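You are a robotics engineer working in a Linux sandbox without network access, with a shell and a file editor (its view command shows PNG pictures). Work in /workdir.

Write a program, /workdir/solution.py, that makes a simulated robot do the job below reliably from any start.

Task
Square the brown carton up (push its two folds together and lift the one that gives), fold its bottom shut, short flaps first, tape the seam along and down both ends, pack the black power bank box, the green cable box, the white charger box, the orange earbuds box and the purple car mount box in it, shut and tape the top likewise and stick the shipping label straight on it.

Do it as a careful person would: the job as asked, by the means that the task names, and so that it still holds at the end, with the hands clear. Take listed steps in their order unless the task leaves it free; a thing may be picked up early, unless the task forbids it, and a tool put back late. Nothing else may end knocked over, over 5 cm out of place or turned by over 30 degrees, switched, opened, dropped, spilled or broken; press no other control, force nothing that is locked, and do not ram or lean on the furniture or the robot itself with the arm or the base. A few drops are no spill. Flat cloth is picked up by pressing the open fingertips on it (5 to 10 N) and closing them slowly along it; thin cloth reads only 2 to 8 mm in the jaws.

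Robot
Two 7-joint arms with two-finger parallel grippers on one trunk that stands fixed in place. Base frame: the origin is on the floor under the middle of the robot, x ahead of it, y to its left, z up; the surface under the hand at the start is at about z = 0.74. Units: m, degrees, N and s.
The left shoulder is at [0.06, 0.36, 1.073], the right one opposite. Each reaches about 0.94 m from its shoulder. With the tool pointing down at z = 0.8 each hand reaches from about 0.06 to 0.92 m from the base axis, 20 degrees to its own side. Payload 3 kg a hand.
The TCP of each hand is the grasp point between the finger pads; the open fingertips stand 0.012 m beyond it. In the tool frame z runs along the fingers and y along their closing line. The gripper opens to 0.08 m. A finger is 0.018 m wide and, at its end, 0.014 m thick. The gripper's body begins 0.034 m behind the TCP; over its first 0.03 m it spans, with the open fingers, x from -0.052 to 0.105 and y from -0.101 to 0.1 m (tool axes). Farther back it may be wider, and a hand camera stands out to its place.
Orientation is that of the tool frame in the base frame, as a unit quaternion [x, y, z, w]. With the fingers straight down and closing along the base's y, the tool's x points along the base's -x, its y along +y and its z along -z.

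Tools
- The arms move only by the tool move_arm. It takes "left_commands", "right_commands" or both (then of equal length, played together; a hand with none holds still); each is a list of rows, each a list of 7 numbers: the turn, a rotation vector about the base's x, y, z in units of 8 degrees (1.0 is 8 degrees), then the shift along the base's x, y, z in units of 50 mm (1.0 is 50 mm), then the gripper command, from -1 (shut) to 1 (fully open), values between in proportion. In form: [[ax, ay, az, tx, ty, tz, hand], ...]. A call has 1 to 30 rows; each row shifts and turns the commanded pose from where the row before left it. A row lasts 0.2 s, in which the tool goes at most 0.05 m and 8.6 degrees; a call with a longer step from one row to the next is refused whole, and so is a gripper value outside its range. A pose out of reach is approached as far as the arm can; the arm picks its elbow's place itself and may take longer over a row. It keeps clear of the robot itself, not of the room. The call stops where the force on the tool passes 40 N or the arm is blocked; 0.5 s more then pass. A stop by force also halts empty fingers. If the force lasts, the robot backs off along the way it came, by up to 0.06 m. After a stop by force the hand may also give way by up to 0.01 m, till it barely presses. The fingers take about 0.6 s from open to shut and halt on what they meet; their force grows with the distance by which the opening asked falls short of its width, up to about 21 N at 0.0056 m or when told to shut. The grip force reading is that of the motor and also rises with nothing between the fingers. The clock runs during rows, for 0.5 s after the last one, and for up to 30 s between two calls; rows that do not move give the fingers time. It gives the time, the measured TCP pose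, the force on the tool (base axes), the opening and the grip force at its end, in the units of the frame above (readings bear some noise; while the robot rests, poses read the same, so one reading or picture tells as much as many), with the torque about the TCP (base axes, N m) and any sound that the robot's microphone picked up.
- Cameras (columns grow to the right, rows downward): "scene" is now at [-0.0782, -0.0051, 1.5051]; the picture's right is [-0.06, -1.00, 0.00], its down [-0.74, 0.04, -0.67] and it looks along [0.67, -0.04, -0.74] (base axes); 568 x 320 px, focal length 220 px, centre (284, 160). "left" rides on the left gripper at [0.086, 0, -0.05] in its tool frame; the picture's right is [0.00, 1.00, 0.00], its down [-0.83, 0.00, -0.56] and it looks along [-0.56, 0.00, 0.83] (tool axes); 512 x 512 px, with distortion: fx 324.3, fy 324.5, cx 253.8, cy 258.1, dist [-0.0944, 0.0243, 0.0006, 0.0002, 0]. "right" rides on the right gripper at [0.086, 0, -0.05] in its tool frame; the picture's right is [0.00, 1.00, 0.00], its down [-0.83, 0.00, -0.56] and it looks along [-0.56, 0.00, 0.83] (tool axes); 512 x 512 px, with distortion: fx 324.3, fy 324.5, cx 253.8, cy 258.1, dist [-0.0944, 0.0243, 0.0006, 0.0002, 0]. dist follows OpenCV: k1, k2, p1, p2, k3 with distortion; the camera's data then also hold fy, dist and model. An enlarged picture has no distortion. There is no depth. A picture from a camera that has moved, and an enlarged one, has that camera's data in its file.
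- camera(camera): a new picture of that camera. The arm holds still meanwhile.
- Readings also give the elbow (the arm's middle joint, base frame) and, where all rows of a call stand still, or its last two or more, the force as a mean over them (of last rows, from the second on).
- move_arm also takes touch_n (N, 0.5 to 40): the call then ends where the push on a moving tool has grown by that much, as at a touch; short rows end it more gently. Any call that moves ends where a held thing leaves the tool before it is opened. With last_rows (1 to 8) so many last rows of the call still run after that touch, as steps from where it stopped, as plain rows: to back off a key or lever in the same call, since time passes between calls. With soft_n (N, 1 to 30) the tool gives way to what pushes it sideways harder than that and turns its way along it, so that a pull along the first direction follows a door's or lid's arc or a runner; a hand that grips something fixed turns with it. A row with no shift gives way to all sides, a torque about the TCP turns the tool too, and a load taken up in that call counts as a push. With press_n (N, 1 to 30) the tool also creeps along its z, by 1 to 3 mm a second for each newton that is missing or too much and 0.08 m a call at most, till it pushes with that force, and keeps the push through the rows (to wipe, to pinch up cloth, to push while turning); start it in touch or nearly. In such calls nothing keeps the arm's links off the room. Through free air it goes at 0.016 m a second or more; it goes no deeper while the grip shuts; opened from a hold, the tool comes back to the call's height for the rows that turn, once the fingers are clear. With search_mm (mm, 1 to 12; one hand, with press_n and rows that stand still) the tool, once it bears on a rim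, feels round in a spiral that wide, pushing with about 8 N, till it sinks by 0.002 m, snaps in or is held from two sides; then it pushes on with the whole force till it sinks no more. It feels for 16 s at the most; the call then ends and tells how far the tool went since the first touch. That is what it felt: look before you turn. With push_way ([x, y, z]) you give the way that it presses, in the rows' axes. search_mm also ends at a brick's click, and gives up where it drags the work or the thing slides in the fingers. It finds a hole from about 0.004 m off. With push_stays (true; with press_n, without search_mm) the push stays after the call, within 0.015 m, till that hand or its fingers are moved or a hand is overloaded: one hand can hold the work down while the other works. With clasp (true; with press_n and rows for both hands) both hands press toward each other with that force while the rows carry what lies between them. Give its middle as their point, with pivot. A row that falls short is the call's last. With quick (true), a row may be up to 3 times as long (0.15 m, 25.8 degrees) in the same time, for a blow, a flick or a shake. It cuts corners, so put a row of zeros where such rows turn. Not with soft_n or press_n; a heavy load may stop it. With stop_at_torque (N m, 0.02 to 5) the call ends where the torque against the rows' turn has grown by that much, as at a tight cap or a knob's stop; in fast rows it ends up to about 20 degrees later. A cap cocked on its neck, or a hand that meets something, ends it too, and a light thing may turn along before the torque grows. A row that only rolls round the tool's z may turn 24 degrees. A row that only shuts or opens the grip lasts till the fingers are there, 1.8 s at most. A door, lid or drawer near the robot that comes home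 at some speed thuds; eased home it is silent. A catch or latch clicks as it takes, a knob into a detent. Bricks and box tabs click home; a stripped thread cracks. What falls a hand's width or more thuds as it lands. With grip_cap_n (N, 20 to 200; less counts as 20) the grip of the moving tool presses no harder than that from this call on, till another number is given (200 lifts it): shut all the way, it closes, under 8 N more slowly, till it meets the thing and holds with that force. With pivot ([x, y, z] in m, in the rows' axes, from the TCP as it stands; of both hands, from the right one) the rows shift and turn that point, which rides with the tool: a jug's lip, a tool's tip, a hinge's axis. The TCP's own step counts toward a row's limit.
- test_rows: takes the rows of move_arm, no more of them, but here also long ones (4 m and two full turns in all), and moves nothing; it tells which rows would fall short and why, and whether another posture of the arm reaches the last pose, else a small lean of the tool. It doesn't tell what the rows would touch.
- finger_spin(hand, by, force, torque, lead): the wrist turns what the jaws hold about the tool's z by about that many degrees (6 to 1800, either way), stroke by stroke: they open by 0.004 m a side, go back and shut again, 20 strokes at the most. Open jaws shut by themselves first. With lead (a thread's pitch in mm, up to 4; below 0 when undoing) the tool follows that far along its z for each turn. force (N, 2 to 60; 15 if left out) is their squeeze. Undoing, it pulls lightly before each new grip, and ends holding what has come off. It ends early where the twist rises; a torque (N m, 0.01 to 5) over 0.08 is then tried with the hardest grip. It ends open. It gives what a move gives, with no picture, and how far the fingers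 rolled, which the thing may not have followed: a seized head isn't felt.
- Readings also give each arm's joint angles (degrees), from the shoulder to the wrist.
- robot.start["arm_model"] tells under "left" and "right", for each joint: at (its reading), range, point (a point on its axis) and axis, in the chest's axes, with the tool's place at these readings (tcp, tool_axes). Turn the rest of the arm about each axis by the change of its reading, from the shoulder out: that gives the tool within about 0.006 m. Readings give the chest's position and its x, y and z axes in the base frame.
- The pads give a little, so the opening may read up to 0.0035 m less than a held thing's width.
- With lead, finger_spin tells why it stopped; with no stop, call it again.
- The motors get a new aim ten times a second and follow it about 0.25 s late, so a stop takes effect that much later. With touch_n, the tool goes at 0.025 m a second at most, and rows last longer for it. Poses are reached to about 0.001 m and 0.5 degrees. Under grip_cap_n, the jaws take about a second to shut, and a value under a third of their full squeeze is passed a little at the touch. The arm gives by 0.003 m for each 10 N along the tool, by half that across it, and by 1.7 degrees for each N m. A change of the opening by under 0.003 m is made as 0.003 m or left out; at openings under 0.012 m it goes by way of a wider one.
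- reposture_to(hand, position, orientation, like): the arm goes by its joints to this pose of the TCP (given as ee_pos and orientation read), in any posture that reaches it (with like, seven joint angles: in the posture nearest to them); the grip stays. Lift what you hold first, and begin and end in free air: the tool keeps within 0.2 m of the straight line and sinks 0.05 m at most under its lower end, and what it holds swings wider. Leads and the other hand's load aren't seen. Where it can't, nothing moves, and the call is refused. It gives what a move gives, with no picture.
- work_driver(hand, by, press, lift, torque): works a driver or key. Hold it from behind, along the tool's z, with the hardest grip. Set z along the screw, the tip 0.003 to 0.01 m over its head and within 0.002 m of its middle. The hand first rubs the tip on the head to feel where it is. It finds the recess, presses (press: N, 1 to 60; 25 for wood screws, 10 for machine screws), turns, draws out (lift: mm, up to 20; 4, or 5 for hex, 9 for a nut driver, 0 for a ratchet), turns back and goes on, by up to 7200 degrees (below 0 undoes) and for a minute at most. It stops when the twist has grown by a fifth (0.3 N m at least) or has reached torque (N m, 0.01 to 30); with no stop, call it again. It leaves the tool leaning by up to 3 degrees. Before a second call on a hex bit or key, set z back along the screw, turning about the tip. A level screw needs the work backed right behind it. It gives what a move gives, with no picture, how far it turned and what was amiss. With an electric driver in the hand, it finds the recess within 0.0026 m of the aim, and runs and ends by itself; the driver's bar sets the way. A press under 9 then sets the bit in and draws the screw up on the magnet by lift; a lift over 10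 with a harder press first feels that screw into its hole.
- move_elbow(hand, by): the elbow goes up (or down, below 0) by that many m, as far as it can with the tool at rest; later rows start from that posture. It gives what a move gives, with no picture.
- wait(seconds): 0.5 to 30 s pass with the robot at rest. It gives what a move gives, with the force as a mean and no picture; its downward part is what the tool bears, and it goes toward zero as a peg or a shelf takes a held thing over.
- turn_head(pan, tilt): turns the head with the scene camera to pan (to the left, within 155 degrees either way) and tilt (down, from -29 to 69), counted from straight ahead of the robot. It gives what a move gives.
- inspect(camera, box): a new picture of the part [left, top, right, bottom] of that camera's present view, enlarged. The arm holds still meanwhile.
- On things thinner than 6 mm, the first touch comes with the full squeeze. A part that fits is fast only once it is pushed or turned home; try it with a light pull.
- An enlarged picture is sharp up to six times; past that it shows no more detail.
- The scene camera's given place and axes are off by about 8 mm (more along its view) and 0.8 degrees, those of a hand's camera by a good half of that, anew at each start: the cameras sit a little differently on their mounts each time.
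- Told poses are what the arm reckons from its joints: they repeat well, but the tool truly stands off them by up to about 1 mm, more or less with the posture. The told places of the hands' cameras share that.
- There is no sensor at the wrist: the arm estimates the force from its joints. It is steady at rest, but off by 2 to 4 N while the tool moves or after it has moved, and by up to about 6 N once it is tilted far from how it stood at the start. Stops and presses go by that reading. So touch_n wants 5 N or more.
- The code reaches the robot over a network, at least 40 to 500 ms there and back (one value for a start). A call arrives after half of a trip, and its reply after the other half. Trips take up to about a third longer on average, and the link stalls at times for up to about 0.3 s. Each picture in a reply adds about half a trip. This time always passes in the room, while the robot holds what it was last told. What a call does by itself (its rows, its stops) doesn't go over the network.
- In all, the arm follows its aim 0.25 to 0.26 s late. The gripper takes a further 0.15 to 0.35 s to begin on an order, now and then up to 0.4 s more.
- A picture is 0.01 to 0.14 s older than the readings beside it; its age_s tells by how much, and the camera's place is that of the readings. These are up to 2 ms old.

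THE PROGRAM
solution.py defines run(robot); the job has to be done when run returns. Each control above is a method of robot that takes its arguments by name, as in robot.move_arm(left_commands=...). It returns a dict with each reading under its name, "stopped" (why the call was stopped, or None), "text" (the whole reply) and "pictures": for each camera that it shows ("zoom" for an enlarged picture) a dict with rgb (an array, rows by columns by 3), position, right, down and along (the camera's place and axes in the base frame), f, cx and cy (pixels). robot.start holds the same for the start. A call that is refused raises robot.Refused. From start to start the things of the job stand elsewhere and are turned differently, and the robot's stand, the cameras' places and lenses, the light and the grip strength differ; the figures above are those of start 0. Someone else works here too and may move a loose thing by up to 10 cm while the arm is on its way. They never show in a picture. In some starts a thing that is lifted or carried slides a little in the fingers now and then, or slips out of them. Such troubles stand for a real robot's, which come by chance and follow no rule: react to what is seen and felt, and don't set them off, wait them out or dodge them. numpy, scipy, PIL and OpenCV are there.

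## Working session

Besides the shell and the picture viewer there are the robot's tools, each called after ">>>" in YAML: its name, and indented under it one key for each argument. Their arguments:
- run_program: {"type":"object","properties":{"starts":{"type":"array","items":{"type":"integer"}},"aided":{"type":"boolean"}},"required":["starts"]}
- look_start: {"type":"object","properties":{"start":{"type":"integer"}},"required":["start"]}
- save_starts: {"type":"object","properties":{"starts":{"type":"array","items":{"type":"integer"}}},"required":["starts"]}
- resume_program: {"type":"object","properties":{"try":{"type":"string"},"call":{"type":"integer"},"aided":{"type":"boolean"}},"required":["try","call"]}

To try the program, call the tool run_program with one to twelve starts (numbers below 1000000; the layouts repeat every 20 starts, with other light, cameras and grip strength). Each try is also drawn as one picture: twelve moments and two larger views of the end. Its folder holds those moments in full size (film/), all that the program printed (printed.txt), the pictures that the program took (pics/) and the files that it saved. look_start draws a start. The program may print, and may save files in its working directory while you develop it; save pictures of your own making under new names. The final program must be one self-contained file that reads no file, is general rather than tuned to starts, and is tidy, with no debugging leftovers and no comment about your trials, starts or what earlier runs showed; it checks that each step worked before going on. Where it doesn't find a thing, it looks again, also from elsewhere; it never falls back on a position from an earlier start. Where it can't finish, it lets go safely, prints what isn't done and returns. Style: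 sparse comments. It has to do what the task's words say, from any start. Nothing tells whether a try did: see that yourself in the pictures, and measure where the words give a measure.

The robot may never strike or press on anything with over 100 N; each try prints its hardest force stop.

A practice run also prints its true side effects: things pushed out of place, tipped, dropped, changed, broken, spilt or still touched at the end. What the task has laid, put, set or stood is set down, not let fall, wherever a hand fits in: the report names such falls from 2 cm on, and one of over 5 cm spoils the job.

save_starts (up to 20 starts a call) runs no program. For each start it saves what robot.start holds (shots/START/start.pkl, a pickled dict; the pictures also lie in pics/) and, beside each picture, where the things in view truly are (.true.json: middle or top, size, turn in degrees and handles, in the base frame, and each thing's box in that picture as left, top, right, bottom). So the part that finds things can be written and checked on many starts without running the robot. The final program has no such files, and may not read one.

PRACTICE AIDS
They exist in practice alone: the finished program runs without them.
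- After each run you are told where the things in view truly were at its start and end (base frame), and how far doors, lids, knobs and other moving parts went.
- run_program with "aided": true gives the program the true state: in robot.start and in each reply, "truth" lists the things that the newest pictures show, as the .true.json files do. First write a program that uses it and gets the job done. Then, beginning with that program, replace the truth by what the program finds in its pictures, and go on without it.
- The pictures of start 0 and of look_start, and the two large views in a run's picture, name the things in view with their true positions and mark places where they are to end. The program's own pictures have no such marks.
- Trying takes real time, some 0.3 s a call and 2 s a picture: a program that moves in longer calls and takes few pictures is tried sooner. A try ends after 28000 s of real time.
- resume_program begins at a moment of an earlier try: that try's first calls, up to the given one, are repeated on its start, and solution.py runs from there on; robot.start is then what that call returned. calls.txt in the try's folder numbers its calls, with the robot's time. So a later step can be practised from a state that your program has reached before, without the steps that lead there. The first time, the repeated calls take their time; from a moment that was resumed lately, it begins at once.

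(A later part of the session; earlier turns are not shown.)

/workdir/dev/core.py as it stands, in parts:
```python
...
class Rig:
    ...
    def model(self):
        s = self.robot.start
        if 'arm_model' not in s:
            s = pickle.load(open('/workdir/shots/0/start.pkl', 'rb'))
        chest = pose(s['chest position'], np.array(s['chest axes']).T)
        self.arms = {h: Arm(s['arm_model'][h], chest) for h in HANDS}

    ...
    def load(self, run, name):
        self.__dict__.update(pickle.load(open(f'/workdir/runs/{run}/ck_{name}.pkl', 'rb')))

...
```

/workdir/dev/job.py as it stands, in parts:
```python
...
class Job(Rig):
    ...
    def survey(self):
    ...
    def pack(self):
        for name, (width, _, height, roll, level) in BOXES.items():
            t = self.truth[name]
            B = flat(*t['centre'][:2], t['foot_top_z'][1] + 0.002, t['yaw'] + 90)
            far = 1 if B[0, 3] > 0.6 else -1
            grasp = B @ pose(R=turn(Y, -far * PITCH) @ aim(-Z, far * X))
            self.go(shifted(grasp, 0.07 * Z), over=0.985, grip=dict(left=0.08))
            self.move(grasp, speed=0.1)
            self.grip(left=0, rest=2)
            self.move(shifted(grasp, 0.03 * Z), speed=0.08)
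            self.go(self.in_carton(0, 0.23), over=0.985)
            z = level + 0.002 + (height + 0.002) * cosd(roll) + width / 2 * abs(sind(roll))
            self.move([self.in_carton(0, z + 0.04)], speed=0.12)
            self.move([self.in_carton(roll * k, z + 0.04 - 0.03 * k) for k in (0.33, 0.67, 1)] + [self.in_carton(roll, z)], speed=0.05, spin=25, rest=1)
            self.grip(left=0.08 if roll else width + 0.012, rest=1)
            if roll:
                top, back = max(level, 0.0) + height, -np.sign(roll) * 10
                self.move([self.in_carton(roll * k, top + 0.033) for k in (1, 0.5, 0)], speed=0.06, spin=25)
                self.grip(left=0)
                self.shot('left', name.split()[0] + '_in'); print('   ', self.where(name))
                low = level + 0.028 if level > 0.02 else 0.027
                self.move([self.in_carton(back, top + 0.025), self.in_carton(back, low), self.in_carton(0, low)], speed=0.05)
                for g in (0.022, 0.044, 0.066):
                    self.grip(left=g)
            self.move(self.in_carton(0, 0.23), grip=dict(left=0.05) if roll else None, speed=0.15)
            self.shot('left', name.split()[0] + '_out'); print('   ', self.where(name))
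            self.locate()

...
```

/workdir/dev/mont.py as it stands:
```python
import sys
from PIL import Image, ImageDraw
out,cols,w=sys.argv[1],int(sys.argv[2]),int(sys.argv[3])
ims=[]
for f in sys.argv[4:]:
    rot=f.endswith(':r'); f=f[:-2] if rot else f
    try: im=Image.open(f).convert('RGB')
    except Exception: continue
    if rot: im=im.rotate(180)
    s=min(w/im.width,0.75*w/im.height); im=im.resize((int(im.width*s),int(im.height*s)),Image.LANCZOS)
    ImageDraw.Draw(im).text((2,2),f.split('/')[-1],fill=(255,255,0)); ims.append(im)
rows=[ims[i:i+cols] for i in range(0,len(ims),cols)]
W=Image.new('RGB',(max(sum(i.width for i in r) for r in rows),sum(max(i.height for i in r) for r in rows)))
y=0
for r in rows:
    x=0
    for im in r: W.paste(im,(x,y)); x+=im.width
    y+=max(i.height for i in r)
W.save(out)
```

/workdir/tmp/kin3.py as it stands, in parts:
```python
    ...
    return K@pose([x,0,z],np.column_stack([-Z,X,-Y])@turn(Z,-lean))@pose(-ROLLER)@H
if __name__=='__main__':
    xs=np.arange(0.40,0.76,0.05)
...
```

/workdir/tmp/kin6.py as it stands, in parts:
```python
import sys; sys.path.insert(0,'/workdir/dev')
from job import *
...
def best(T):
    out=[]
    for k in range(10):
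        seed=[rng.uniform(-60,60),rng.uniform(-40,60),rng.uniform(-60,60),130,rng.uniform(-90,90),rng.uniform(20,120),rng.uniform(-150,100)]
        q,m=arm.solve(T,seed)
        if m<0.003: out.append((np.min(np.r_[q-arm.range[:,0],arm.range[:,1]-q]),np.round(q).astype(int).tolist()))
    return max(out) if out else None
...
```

>>> run_program:
  starts: [37,58,28,46]
  aided: true

```text
start 37: the program ran to its end; ended at 34 s after 23 calls; force stops 0; side effects: none; picture: runs/086_start37/film.png
truly, at the start (base frame, m): brown carton middle [0.401, 0.025, 0.742], turned -65.0 degrees; black power bank box middle [0.397, 0.256, 0.762], turned -94.0 degrees; brown carton inside top [0.361, 0.006, 0.818], turned -65.0 degrees; green cable box middle [0.485, 0.363, 0.76], turned -94.0 degrees; white charger box middle [0.515, 0.252, 0.765], turned -92.0 degrees; orange earbuds box middle [0.6, 0.359, 0.763], turned -92.0 degrees; purple car mount box middle [0.611, 0.249, 0.765], turned -90.0 degrees; shipping label middle [0.479, -0.507, 0.815], turned -83.0 degrees; brown carton back wall middle [0.465, -0.11, 0.751], turned to 178.0 degrees (shut 90.0, open 0.0); picking mat middle [0.498, 0.308, 0.744], turned -92.0 degrees; brown carton back top flap middle [0.545, -0.072, 0.751], turned to 0.0 degrees (shut 90.0, open 0.0); brown carton back bottom flap middle [0.385, -0.148, 0.751], turned to 0.0 degrees (shut 90.0, open 0.0); brown carton front top flap middle [0.481, 0.063, 0.742], turned to 0.0 degrees (shut 90.0, open 0.0); brown carton left wall middle [0.386, 0.057, 0.748], turned to 2.0 degrees (shut 90.0, open 0.0); brown carton left top flap middle [0.463, 0.093, 0.748], turned to 0.0 degrees (shut 90.0, open 0.0);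 brown carton front bottom flap middle [0.321, -0.013, 0.742], turned to 0.0 degrees (shut 90.0, open 0.0)
truly, at the end (base frame, m): brown carton middle [0.401, 0.025, 0.742], turned -65.0 degrees; black power bank box middle [0.397, 0.256, 0.762], turned -94.0 degrees; brown carton inside top [0.361, 0.006, 0.818], turned -65.0 degrees; green cable box middle [0.485, 0.363, 0.76], turned -94.0 degrees; white charger box middle [0.515, 0.252, 0.765], turned -92.0 degrees; orange earbuds box middle [0.6, 0.359, 0.763], turned -92.0 degrees; purple car mount box middle [0.611, 0.249, 0.765], turned -90.0 degrees; shipping label middle [0.479, -0.507, 0.815], turned -83.0 degrees; red tape gun middle [0.499, -0.308, 0.769], turned 12.0 degrees; picking mat middle [0.498, 0.308, 0.744], turned -92.0 degrees; label feeder middle [0.505, -0.504, 0.777], turned -83.0 degrees; brown carton right bottom flap middle [0.403, -0.179, 0.744], turned to -0.0 degrees (shut 90.0, open 0.0); brown carton right wall middle [0.48, -0.142, 0.744], turned to 2.0 degrees (shut 90.0, open 0.0); brown carton back bottom flap middle [0.385, -0.148, 0.751], turned to 0.0 degrees (shut 90.0, open 0.0); brown carton back wall middle [0.465, -0.11, 0.751], turned to 178.0 degrees (shut 90.0, open 0.0); brown carton right top flap middle [0.557, -0.106, 0.744], turned to -0.0 degrees (shut 90.0, open 0.0)
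truly, parts that move: brown carton back wall turns from 90 (shut) to 0 (open) degrees: 178 at the start, 178 to 178 on the way, 178 at the end; brown carton back top flap turns from 90 (shut) to 0 (open) degrees: 0 at the start, 0 to 0 on the way, 0 at the end; brown carton back bottom flap turns from 90 (shut) to 0 (open) degrees: 0 at the start, 0 to 0 on the way, 0 at the end; brown carton front top flap turns from 90 (shut) to 0 (open) degrees: 0 at the start, 0 to 0 on the way, 0 at the end; brown carton left wall turns from 90 (shut) to 0 (open) degrees: 2 at the start, 2 to 2 on the way, 2 at the end; brown carton left top flap turns from 90 (shut) to 0 (open) degrees: 0 at the start, 0 to 0 on the way, 0 at the end; brown carton front bottom flap turns from 90 (shut) to 0 (open) degrees: 0 at the start, 0 to 0 on the way, 0 at the end; brown carton right bottom flap turns from 90 (shut) to 0 (open) degrees: -0 at the start, -0 to -0 on the way, -0 at the end
   joints [3, -22, 2, 148, 15, 43, -50] [16, -22, -10, 148, 9, 42, -45]

start 58: the program ran to its end; ended at 30 s after 23 calls; force stops 0; side effects: none; picture: runs/086_start58/film.png
truly, at the start (base frame, m): brown carton middle [0.698, 0.043, 0.742], turned -81.0 degrees; black power bank box middle [0.592, 0.25, 0.762], turned -90.0 degrees; brown carton inside top [0.654, 0.036, 0.818], turned -81.0 degrees; green cable box middle [0.674, 0.362, 0.76], turned -90.0 degrees; white charger box middle [0.71, 0.253, 0.765], turned -88.0 degrees; orange earbuds box middle [0.789, 0.366, 0.763], turned -88.0 degrees; purple car mount box middle [0.807, 0.256, 0.765], turned -86.0 degrees; shipping label middle [0.674, -0.495, 0.815], turned -90.0 degrees; picking mat middle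 [0.69, 0.308, 0.744], turned -88.0 degrees; brown carton back bottom flap middle [0.635, -0.119, 0.751], turned to 0.0 degrees (shut 90.0, open 0.0); red tape gun middle [0.691, -0.31, 0.769], turned 8.0 degrees; brown carton back wall middle [0.723, -0.104, 0.751], turned to 178.0 degrees (shut 90.0, open 0.0); brown carton back top flap middle [0.81, -0.09, 0.751], turned to 0.0 degrees (shut 90.0, open 0.0); brown carton front bottom flap middle [0.611, 0.029, 0.742], turned to 0.0 degrees (shut 90.0, open 0.0); brown carton left bottom flap middle [0.609, 0.064, 0.748], turned to 0.0 degrees (shut 90.0, open 0.0); brown carton left wall middle [0.693, 0.078, 0.748], turned to 2.0 degrees (shut 90.0, open 0.0)
truly, at the end (base frame, m): brown carton middle [0.698, 0.043, 0.742], turned -81.0 degrees; black power bank box middle [0.592, 0.25, 0.762], turned -90.0 degrees; brown carton inside top [0.654, 0.036, 0.818], turned -81.0 degrees; green cable box middle [0.674, 0.362, 0.76], turned -90.0 degrees; white charger box middle [0.71, 0.253, 0.765], turned -88.0 degrees; orange earbuds box middle [0.789, 0.366, 0.763], turned -88.0 degrees; purple car mount box middle [0.807, 0.256, 0.765], turned -86.0 degrees; shipping label middle [0.674, -0.495, 0.815], turned -90.0 degrees; red tape gun middle [0.691, -0.31, 0.769], turned 8.0 degrees; picking mat middle [0.69, 0.308, 0.744], turned -88.0 degrees; brown carton right bottom flap middle [0.644, -0.153, 0.744], turned to -0.0 degrees (shut 90.0, open 0.0); brown carton back bottom flap middle [0.635, -0.119, 0.751], turned to 0.0 degrees (shut 90.0, open 0.0); label feeder middle [0.7, -0.495, 0.777], turned -90.0 degrees; brown carton left bottom flap middle [0.609, 0.064, 0.748], turned to 0.0 degrees (shut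 90.0, open 0.0); brown carton right wall middle [0.728, -0.139, 0.744], turned to 2.0 degrees (shut 90.0, open 0.0); brown carton back wall middle [0.723, -0.104, 0.751], turned to 178.0 degrees (shut 90.0, open 0.0)
truly, parts that move: brown carton back bottom flap turns from 90 (shut) to 0 (open) degrees: 0 at the start, 0 to 0 on the way, 0 at the end; brown carton back wall turns from 90 (shut) to 0 (open) degrees: 178 at the start, 178 to 178 on the way, 178 at the end; brown carton back top flap turns from 90 (shut) to 0 (open) degrees: 0 at the start, 0 to 0 on the way, 0 at the end; brown carton front bottom flap turns from 90 (shut) to 0 (open) degrees: 0 at the start, 0 to 0 on the way, 0 at the end; brown carton left bottom flap turns from 90 (shut) to 0 (open) degrees: 0 at the start, 0 to 0 on the way, 0 at the end; brown carton left wall turns from 90 (shut) to 0 (open) degrees: 2 at the start, 2 to 2 on the way, 2 at the end; brown carton right bottom flap turns from 90 (shut) to 0 (open) degrees: -0 at the start, -0 to -0 on the way, -0 at the end; brown carton right wall turns from 90 (shut) to 0 (open) degrees: 2 at the start, 2 to 2 on the way, 2 at the end
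   joints [0, -22, 5, 148, 17, 43, -51] [6, -22, 0, 148, 14, 42, -49]

start 28: the program ran to its end; ended at 24 s after 23 calls; force stops 0; side effects: none; picture: runs/086_start28/film.png
truly, at the start (base frame, m): brown carton middle [0.516, 0.012, 0.742], turned -88.0 degrees; black power bank box middle [0.475, 0.264, 0.762], turned -99.0 degrees; brown carton inside top [0.471, 0.011, 0.818], turned -88.0 degrees; green cable box middle [0.573, 0.362, 0.76], turned -99.0 degrees; white charger box middle [0.592, 0.249, 0.765], turned -97.0 degrees; orange earbuds box middle [0.687, 0.347, 0.763], turned -97.0 degrees; purple car mount box middle [0.688, 0.236, 0.765], turned -95.0 degrees; shipping label middle [0.574, -0.495, 0.815], turned -90.0 degrees; brown carton back wall middle [0.521, -0.137, 0.751], turned to 178.0 degrees (shut 90.0, open 0.0); picking mat middle [0.581, 0.306, 0.744], turned -97.0 degrees; brown carton back bottom flap middle [0.433, -0.141, 0.751], turned to 0.0 degrees (shut 90.0, open 0.0); brown carton back top flap middle [0.61, -0.134, 0.751], turned to 0.0 degrees (shut 90.0, open 0.0); red tape gun middle [0.593, -0.332, 0.769], turned 11.0 degrees; brown carton front bottom flap middle [0.427, 0.009, 0.742], turned to 0.0 degrees (shut 90.0, open 0.0); brown carton front top flap middle [0.605, 0.016, 0.742], turned to 0.0 degrees (shut 90.0, open 0.0); brown carton left wall middle [0.514, 0.047, 0.748], turned to 2.0 degrees (shut 90.0, open 0.0)
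truly, at the end (base frame, m): brown carton middle [0.516, 0.012, 0.742], turned -88.0 degrees; black power bank box middle [0.475, 0.264, 0.762], turned -99.0 degrees; brown carton inside top [0.471, 0.011, 0.818], turned -88.0 degrees; green cable box middle [0.573, 0.362, 0.76], turned -99.0 degrees; white charger box middle [0.592, 0.249, 0.765], turned -97.0 degrees; orange earbuds box middle [0.687, 0.347, 0.763], turned -97.0 degrees; purple car mount box middle [0.688, 0.236, 0.765], turned -95.0 degrees; shipping label middle [0.574, -0.495, 0.815], turned -90.0 degrees; red tape gun middle [0.593, -0.332, 0.769], turned 11.0 degrees; picking mat middle [0.581, 0.306, 0.744], turned -97.0 degrees; brown carton right wall middle [0.523, -0.173, 0.744], turned to 2.0 degrees (shut 90.0, open 0.0); brown carton right bottom flap middle [0.438, -0.176, 0.744], turned to -0.0 degrees (shut 90.0, open 0.0); brown carton back wall middle [0.521, -0.137, 0.751], turned to 178.0 degrees (shut 90.0, open 0.0); brown carton back bottom flap middle [0.433, -0.141, 0.751], turned to 0.0 degrees (shut 90.0, open 0.0); brown carton right top flap middle [0.608, -0.169, 0.744], turned to -0.0 degrees (shut 90.0, open 0.0); label feeder middle [0.6, -0.495, 0.777], turned -90.0 degrees
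truly, parts that move: brown carton back wall turns from 90 (shut) to 0 (open) degrees: 178 at the start, 178 to 178 on the way, 178 at the end; brown carton back bottom flap turns from 90 (shut) to 0 (open) degrees: 0 at the start, 0 to 0 on the way, 0 at the end; brown carton back top flap turns from 90 (shut) to 0 (open) degrees: 0 at the start, 0 to 0 on the way, 0 at the end; brown carton front bottom flap turns from 90 (shut) to 0 (open) degrees: 0 at the start, 0 to 0 on the way, 0 at the end; brown carton front top flap turns from 90 (shut) to 0 (open) degrees: 0 at the start, 0 to 0 on the way, 0 at the end; brown carton left wall turns from 90 (shut) to 0 (open) degrees: 2 at the start, 2 to 2 on the way, 2 at the end; brown carton right bottom flap turns from 90 (shut) to 0 (open) degrees: -0 at the start, -0 to -0 on the way, -0 at the end; brown carton left bottom flap turns from 90 (shut) to 0 (open) degrees: 0 at the start, 0 to 0 on the way, 0 at the end
   joints [-1, -22, 6, 148, 18, 43, -52] [9, -22, -4, 148, 12, 42, -48]

start 46: the program ran to its end; ended at 22 s after 23 calls; force stops 0; side effects: none; picture: runs/086_start46/film.png
truly, at the start (base frame, m): brown carton middle [0.607, 0.154, 0.742], turned -84.0 degrees; black power bank box middle [0.588, 0.354, 0.762], turned -93.0 degrees; brown carton inside top [0.563, 0.15, 0.818], turned -84.0 degrees; green cable box middle [0.676, 0.463, 0.76], turned -93.0 degrees; white charger box middle [0.706, 0.352, 0.765], turned -91.0 degrees; orange earbuds box middle [0.791, 0.46, 0.763], turned -91.0 degrees; purple car mount box middle [0.803, 0.35, 0.765], turned -89.0 degrees; shipping label middle [0.693, -0.403, 0.815], turned -85.0 degrees; brown carton back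 bottom flap middle [0.534, -0.004, 0.751], turned to 0.0 degrees (shut 90.0, open 0.0); brown carton back wall middle [0.623, 0.005, 0.751], turned to 178.0 degrees (shut 90.0, open 0.0); brown carton left bottom flap middle [0.519, 0.18, 0.748], turned to 0.0 degrees (shut 90.0, open 0.0); brown carton front bottom flap middle [0.519, 0.145, 0.742], turned to 0.0 degrees (shut 90.0, open 0.0); brown carton left wall middle [0.604, 0.189, 0.748], turned to 2.0 degrees (shut 90.0, open 0.0); brown carton back top flap middle [0.711, 0.014, 0.751], turned to 0.0 degrees (shut 90.0, open 0.0); picking mat middle [0.689, 0.407, 0.744], turned -91.0 degrees; brown carton front top flap middle [0.696, 0.163, 0.742], turned to 0.0 degrees (shut 90.0, open 0.0)
truly, at the end (base frame, m): brown carton middle [0.607, 0.154, 0.742], turned -84.0 degrees; black power bank box middle [0.588, 0.354, 0.762], turned -93.0 degrees; brown carton inside top [0.563, 0.15, 0.818], turned -84.0 degrees; green cable box middle [0.676, 0.463, 0.76], turned -93.0 degrees; white charger box middle [0.706, 0.352, 0.765], turned -91.0 degrees; orange earbuds box middle [0.791, 0.46, 0.763], turned -91.0 degrees; purple car mount box middle [0.803, 0.35, 0.765], turned -89.0 degrees; shipping label middle [0.693, -0.403, 0.815], turned -85.0 degrees; brown carton left bottom flap middle [0.519, 0.18, 0.748], turned to 0.0 degrees (shut 90.0, open 0.0); brown carton left wall middle [0.604, 0.189, 0.748], turned to 2.0 degrees (shut 90.0, open 0.0); brown carton front bottom flap middle [0.519, 0.145, 0.742], turned to 0.0 degrees (shut 90.0, open 0.0); label feeder middle [0.719, -0.401, 0.777], turned -85.0 degrees; red tape gun middle [0.695, -0.22, 0.769], turned 10.0 degrees; brown carton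 left top flap middle [0.688, 0.198, 0.748], turned to 0.0 degrees (shut 90.0, open 0.0); picking mat middle [0.689, 0.407, 0.744], turned -91.0 degrees; brown carton front top flap middle [0.696, 0.163, 0.742], turned to 0.0 degrees (shut 90.0, open 0.0)
truly, parts that move: brown carton back bottom flap turns from 90 (shut) to 0 (open) degrees: 0 at the start, 0 to 0 on the way, 0 at the end; brown carton back wall turns from 90 (shut) to 0 (open) degrees: 178 at the start, 178 to 178 on the way, 178 at the end; brown carton left bottom flap turns from 90 (shut) to 0 (open) degrees: 0 at the start, 0 to 0 on the way, 0 at the end; brown carton front bottom flap turns from 90 (shut) to 0 (open) degrees: 0 at the start, 0 to 0 on the way, 0 at the end; brown carton left wall turns from 90 (shut) to 0 (open) degrees: 2 at the start, 2 to 2 on the way, 2 at the end; brown carton back top flap turns from 90 (shut) to 0 (open) degrees: 0 at the start, 0 to 0 on the way, 0 at the end; brown carton front top flap turns from 90 (shut) to 0 (open) degrees: 0 at the start, 0 to 0 on the way, 0 at the end; brown carton left top flap turns from 90 (shut) to 0 (open) degrees: 0 at the start, 0 to 0 on the way, 0 at the end
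   joints [4, -22, 2, 148, 15, 43, -50] [18, -22, -13, 149, 7, 42, -44]
```

```bash
cd /workdir; rm -f tmp/m.png; ls runs/086_start58/pics/*.png | head -30; python dev/mont.py tmp/m.png 6 280 $(ls runs/086_start58/pics/*.png | tail -17)
```

```text
runs/086_start58/pics/000_left.png
runs/086_start58/pics/000_right.png
runs/086_start58/pics/000_scene.png
runs/086_start58/pics/002_left.png
runs/086_start58/pics/003_right.png
runs/086_start58/pics/004_scene.png
runs/086_start58/pics/005_zoom.png
runs/086_start58/pics/006_zoom.png
runs/086_start58/pics/007_zoom.png
runs/086_start58/pics/008_zoom.png
runs/086_start58/pics/011_left.png
runs/086_start58/pics/012_right.png
runs/086_start58/pics/014_left.png
runs/086_start58/pics/015_right.png
runs/086_start58/pics/018_left.png
runs/086_start58/pics/019_right.png
runs/086_start58/pics/021_left.png
runs/086_start58/pics/022_right.png
runs/086_start58/pics/026_left.png
runs/086_start58/pics/027_right.png
```

View /workdir/tmp/m.png

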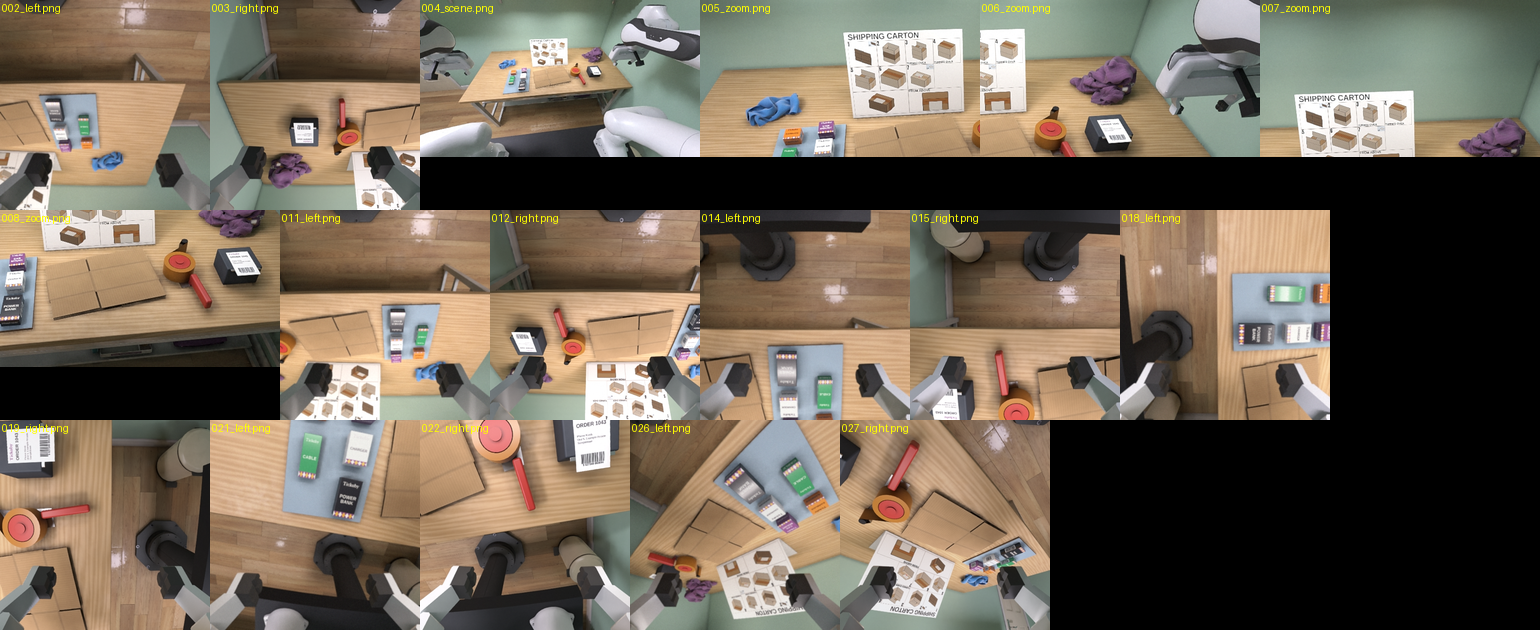

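```bash
cd /workdir; cat runs/086_start58/pics/005_zoom.json; echo; cat runs/086_start58/pics/004_scene.json; echo
cat > tmp/cal.py <<'E'
import sys,pickle,time; sys.path.insert(0,'/workdir/dev')
from core import *
import cv2
from scipy.optimize import least_squares
from itertools import combinations
CAMS=('left','right','scene')
def rays(p,uv):
    K=np.array([[p['f'],0,p['cx']],[0,p.get('fy') or p['f'],p['cy']],[0,0,1]])
    d=np.array(p['dist'],float) if p.get('dist') is not None else np.zeros(5)
    xy=cv2.undistortPoints(uv[:,None].astype(np.float64),K,d)[:,0]
    r=np.c_[xy,np.ones(len(xy))]; r/=np.linalg.norm(r,axis=1)[:,None]
    return r@np.array([p['right'],p['down'],p['along']])
def feats(p,off=0.5):
    g=cv2.cvtColor(p['rgb'],cv2.COLOR_RGB2GRAY)
    k,d=cv2.SIFT_create(1500,contrastThreshold=0.015,enable_precise_upscale=True).detectAndCompute(g,None)
    d=np.sqrt(d/d.sum(1,keepdims=True))
    return rays(p,np.array([x.pt for x in k])+off),d
def gaps(a,ra,b,rb):
    n=np.cross(ra,rb); s=np.linalg.norm(n,axis=1); d=b-a
    ta=np.sum(np.cross(d,rb)*n,1)/s**2; tb=np.sum(np.cross(d,ra)*n,1)/s**2
    return np.sum(d*n,1)/s/np.hypot(ta,tb),ta,tb
def calibrate(pics,off=0.5,say=True):
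    F=[feats(p,off) for p in pics]; M=[]
    for i,j in combinations(range(len(pics)),2):
        a,b=pics[i]['position'],pics[j]['position']
        if np.linalg.norm(a-b)<0.04: continue
        S=F[i][1]@F[j][1].T; best=S.argmax(1); top=np.sort(S,1)[:,-2:]
        ok=(S.argmax(0)[best]==np.arange(len(S)))&(1-top[:,1]<0.7*(1-top[:,0]))
        ra,rb=F[i][0][ok],F[j][0][best[ok]]
        e,ta,tb=gaps(a,ra,b,rb); ok=(abs(e)<0.03)&(np.minimum(ta,tb)>0.17)&(ta<2)
        if ok.sum()>=6: M.append((i,j,ra[ok],rb[ok]))
    mounts=[p['tcp'][:3,:3] for p in pics]
    def placed(x,k,r):
        c=x.reshape(3,6)[CAMS.index(pics[k]['cam'])]; R=mounts[k]
        return pics[k]['position']+R@c[:3], r@Rotation.from_rotvec(R@c[3:]).as_matrix().T
    sig=np.array([.003]*3+[.005]*3+[.003]*3+[.005]*3+[.006]*3+[.009]*3)
    def err(x): return [gaps(*placed(x,i,ra),*placed(x,j,rb))[0] for i,j,ra,rb in M]
    x=np.zeros(18)
    w=np.concatenate([np.full(len(m[2]),min(1,np.sqrt(25/len(m[2])))) for m in M])
    for scale in (0.01,0.004,0.002,0.0015):
        def res(x):
            e=np.concatenate(err(x))/scale
            return np.r_[w*np.sign(e)*np.sqrt(np.log1p(e*e)),x/sig]
        x=least_squares(res,x,x_scale=sig,max_nfev=8).x
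    E=err(x); e=np.concatenate(E)
    if say:
        print('pairs',len(M),'matches',len(e),'inl',(abs(e)<0.003).sum(),'med',np.median(abs(e)).round(5))
        print(np.round(x.reshape(3,6)*[1e3,1e3,1e3,57.3,57.3,57.3],2))
    P=[]
    for (i,j,ra,rb),e in zip(M,E):
        a,r=placed(x,i,ra); b,r2=placed(x,j,rb); _,ta,tb=gaps(a,r,b,r2)
        ok=(abs(e)<0.002)&(np.sum(r*r2,1)<0.96); P.append((a+r*ta[:,None])[ok])
    return x,np.concatenate(P),M
if __name__=='__main__':
  for s in (37,58,28,46):
    pics,truth=pickle.load(open(f'/workdir/runs/086_start{s}/survey.pkl','rb'))
    t=time.time(); x,P,M=calibrate(pics); print(s,time.time()-t)
    for n,t in truth.items():
        if 'box' in n or 'label' in n:
            ok=(np.linalg.norm(P[:,:2]-t['centre'][:2],axis=1)<0.04)&(abs(P[:,2]-t['foot_top_z'][1])<0.01)
            if ok.sum(): print('  ',n[:6],ok.sum(),np.round(np.median(P[ok,2])-t['foot_top_z'][1],4),end='')
    fl=P[abs(P[:,2])<0.05,2]; print(' floor',len(fl),np.median(fl) if len(fl) else '')
  print([(i,j,len(a)) for i,j,a,b in M])
E
python tmp/cal.py
```

```text
{"position": [-0.0758, -0.0104, 1.5098], "right": [-0.1167, -0.9932, 0.0], "down": [-0.7009, 0.0823, -0.7085], "along": [0.7037, -0.0827, -0.7057], "f": 650.6, "cx": 486.0, "cy": 316.2, "age_s": 0.022}
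{"position": [-0.0758, -0.0104, 1.5098], "right": [-0.1167, -0.9932, 0.0], "down": [-0.7009, 0.0823, -0.7085], "along": [0.7037, -0.0827, -0.7057], "f": 206.2, "cx": 284.0, "cy": 160.0, "age_s": 0.022}
pairs 96 matches 5715 inl 4552 med 0.00089
[[ 1.27 -1.17 -0.89  0.33  0.21 -0.11]
 [-6.72 -1.07  9.12  0.34 -0.03  0.44]
 [ 6.32  4.55 -5.95  0.25  0.43  0.02]]
37 6.286895751953125
   black  163 -0.0001   green  44 0.0004   white  129 0.0   orange 54 -0.0001   purple 127 0.0001   shippi 123 -0.0002   label  119 0.0008 floor 1 -0.0260345089681977
pairs 96 matches 4610 inl 3702 med 0.00075
[[ 0.86  0.02  3.99  0.15  0.06 -0.05]
 [-0.63 -2.16 -0.33  0.03  0.08 -0.05]
 [-1.29  2.24 -4.03 -1.24  0.59 -0.51]]
58 5.80531120300293
   black  45 -0.0006   green  13 0.0005   white  50 -0.0004   orange 18 0.0002   purple 34 0.0001   shippi 28 -0.0012   label  19 -0.0005 floor 153 0.003534071446072984
pairs 91 matches 4656 inl 3757 med 0.0008
[[-0.36 -2.39  1.72  0.18 -0.1   0.25]
 [ 2.5   0.37 -1.53  0.26  0.35  0.26]
 [ 0.43 -6.09 -1.61  0.25  0.26 -0.93]]
28 5.468626499176025
   black  168 -0.0007   green  11 -0.0013   white  17 -0.0014   orange 31 -0.0028   purple 73 -0.002   shippi 62 -0.0014   label  80 -0.0003 floor 83 -0.006174508065391882
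pairs 94 matches 4240 inl 3426 med 0.00064
[[  6.08  -1.31  -2.81  -0.54  -0.13  -0.32]
 [  0.78   0.47   1.6    0.15   0.09   0.29]
 [-12.91  -2.13   0.47   0.08   1.02  -0.5 ]]
46 5.377375364303589
   black  66 0.0001   green  12 -0.0006   white  42 -0.0001   orange 10 -0.0024   purple 38 -0.0014   shippi 43 0.0008   label  29 0.002 floor 67 0.0002515609330322466
[(0, 1, 12), (0, 2, 14), (0, 3, 53), (0, 5, 19), (0, 6, 8), (0, 7, 148), (0, 8, 24), (0, 9, 47), (0, 11, 43), (0, 13, 17), (0, 15, 104), (0, 16, 42), (1, 2, 16), (1, 3, 9), (1, 4, 54), (1, 5, 27), (1, 6, 31), (1, 7, 27), (1, 8, 103), (1, 10, 62), (1, 12, 45), (1, 14, 8), (1, 15, 27), (1, 16, 85), (2, 7, 40), (2, 8, 27), (2, 15, 30), (2, 16, 32), (3, 7, 117), (3, 8, 58), (3, 9, 13), (3, 11, 16), (3, 13, 9), (3, 15, 94), (3, 16, 62), (4, 7, 20), (4, 8, 108), (4, 10, 10), (4, 12, 8), (4, 14, 9), (4, 15, 25), (4, 16, 32), (5, 7, 53), (5, 8, 57), (5, 15, 90), (5, 16, 78), (6, 7, 49), (6, 8, 64), (6, 9, 11), (6, 10, 27), (6, 11, 9), (6, 12, 16), (6, 13, 6), (6, 14, 8), (6, 15, 39), (6, 16, 35), (7, 8, 109), (7, 9, 65), (7, 11, 31), (7, 13, 20), (7, 15, 171), (7, 16, 116), (8, 9, 13), (8, 10, 69), (8, 11, 9), (8, 12, 42), (8, 13, 7), (8, 14, 12), (8, 15, 82), (8, 16, 118), (9, 10, 9), (9, 11, 92), (9, 12, 11), (9, 13, 59), (9, 15, 99), (9, 16, 6), (10, 11, 6), (10, 12, 101), (10, 14, 50), (10, 15, 8), (10, 16, 50), (11, 12, 11), (11, 13, 129), (11, 14, 14), (11, 15, 80), (11, 16, 8), (12, 13, 7), (12, 14, 103), (12, 15, 7), (12, 16, 76), (13, 14, 15), (13, 15, 49), (14, 16, 20), (15, 16, 89)]
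```

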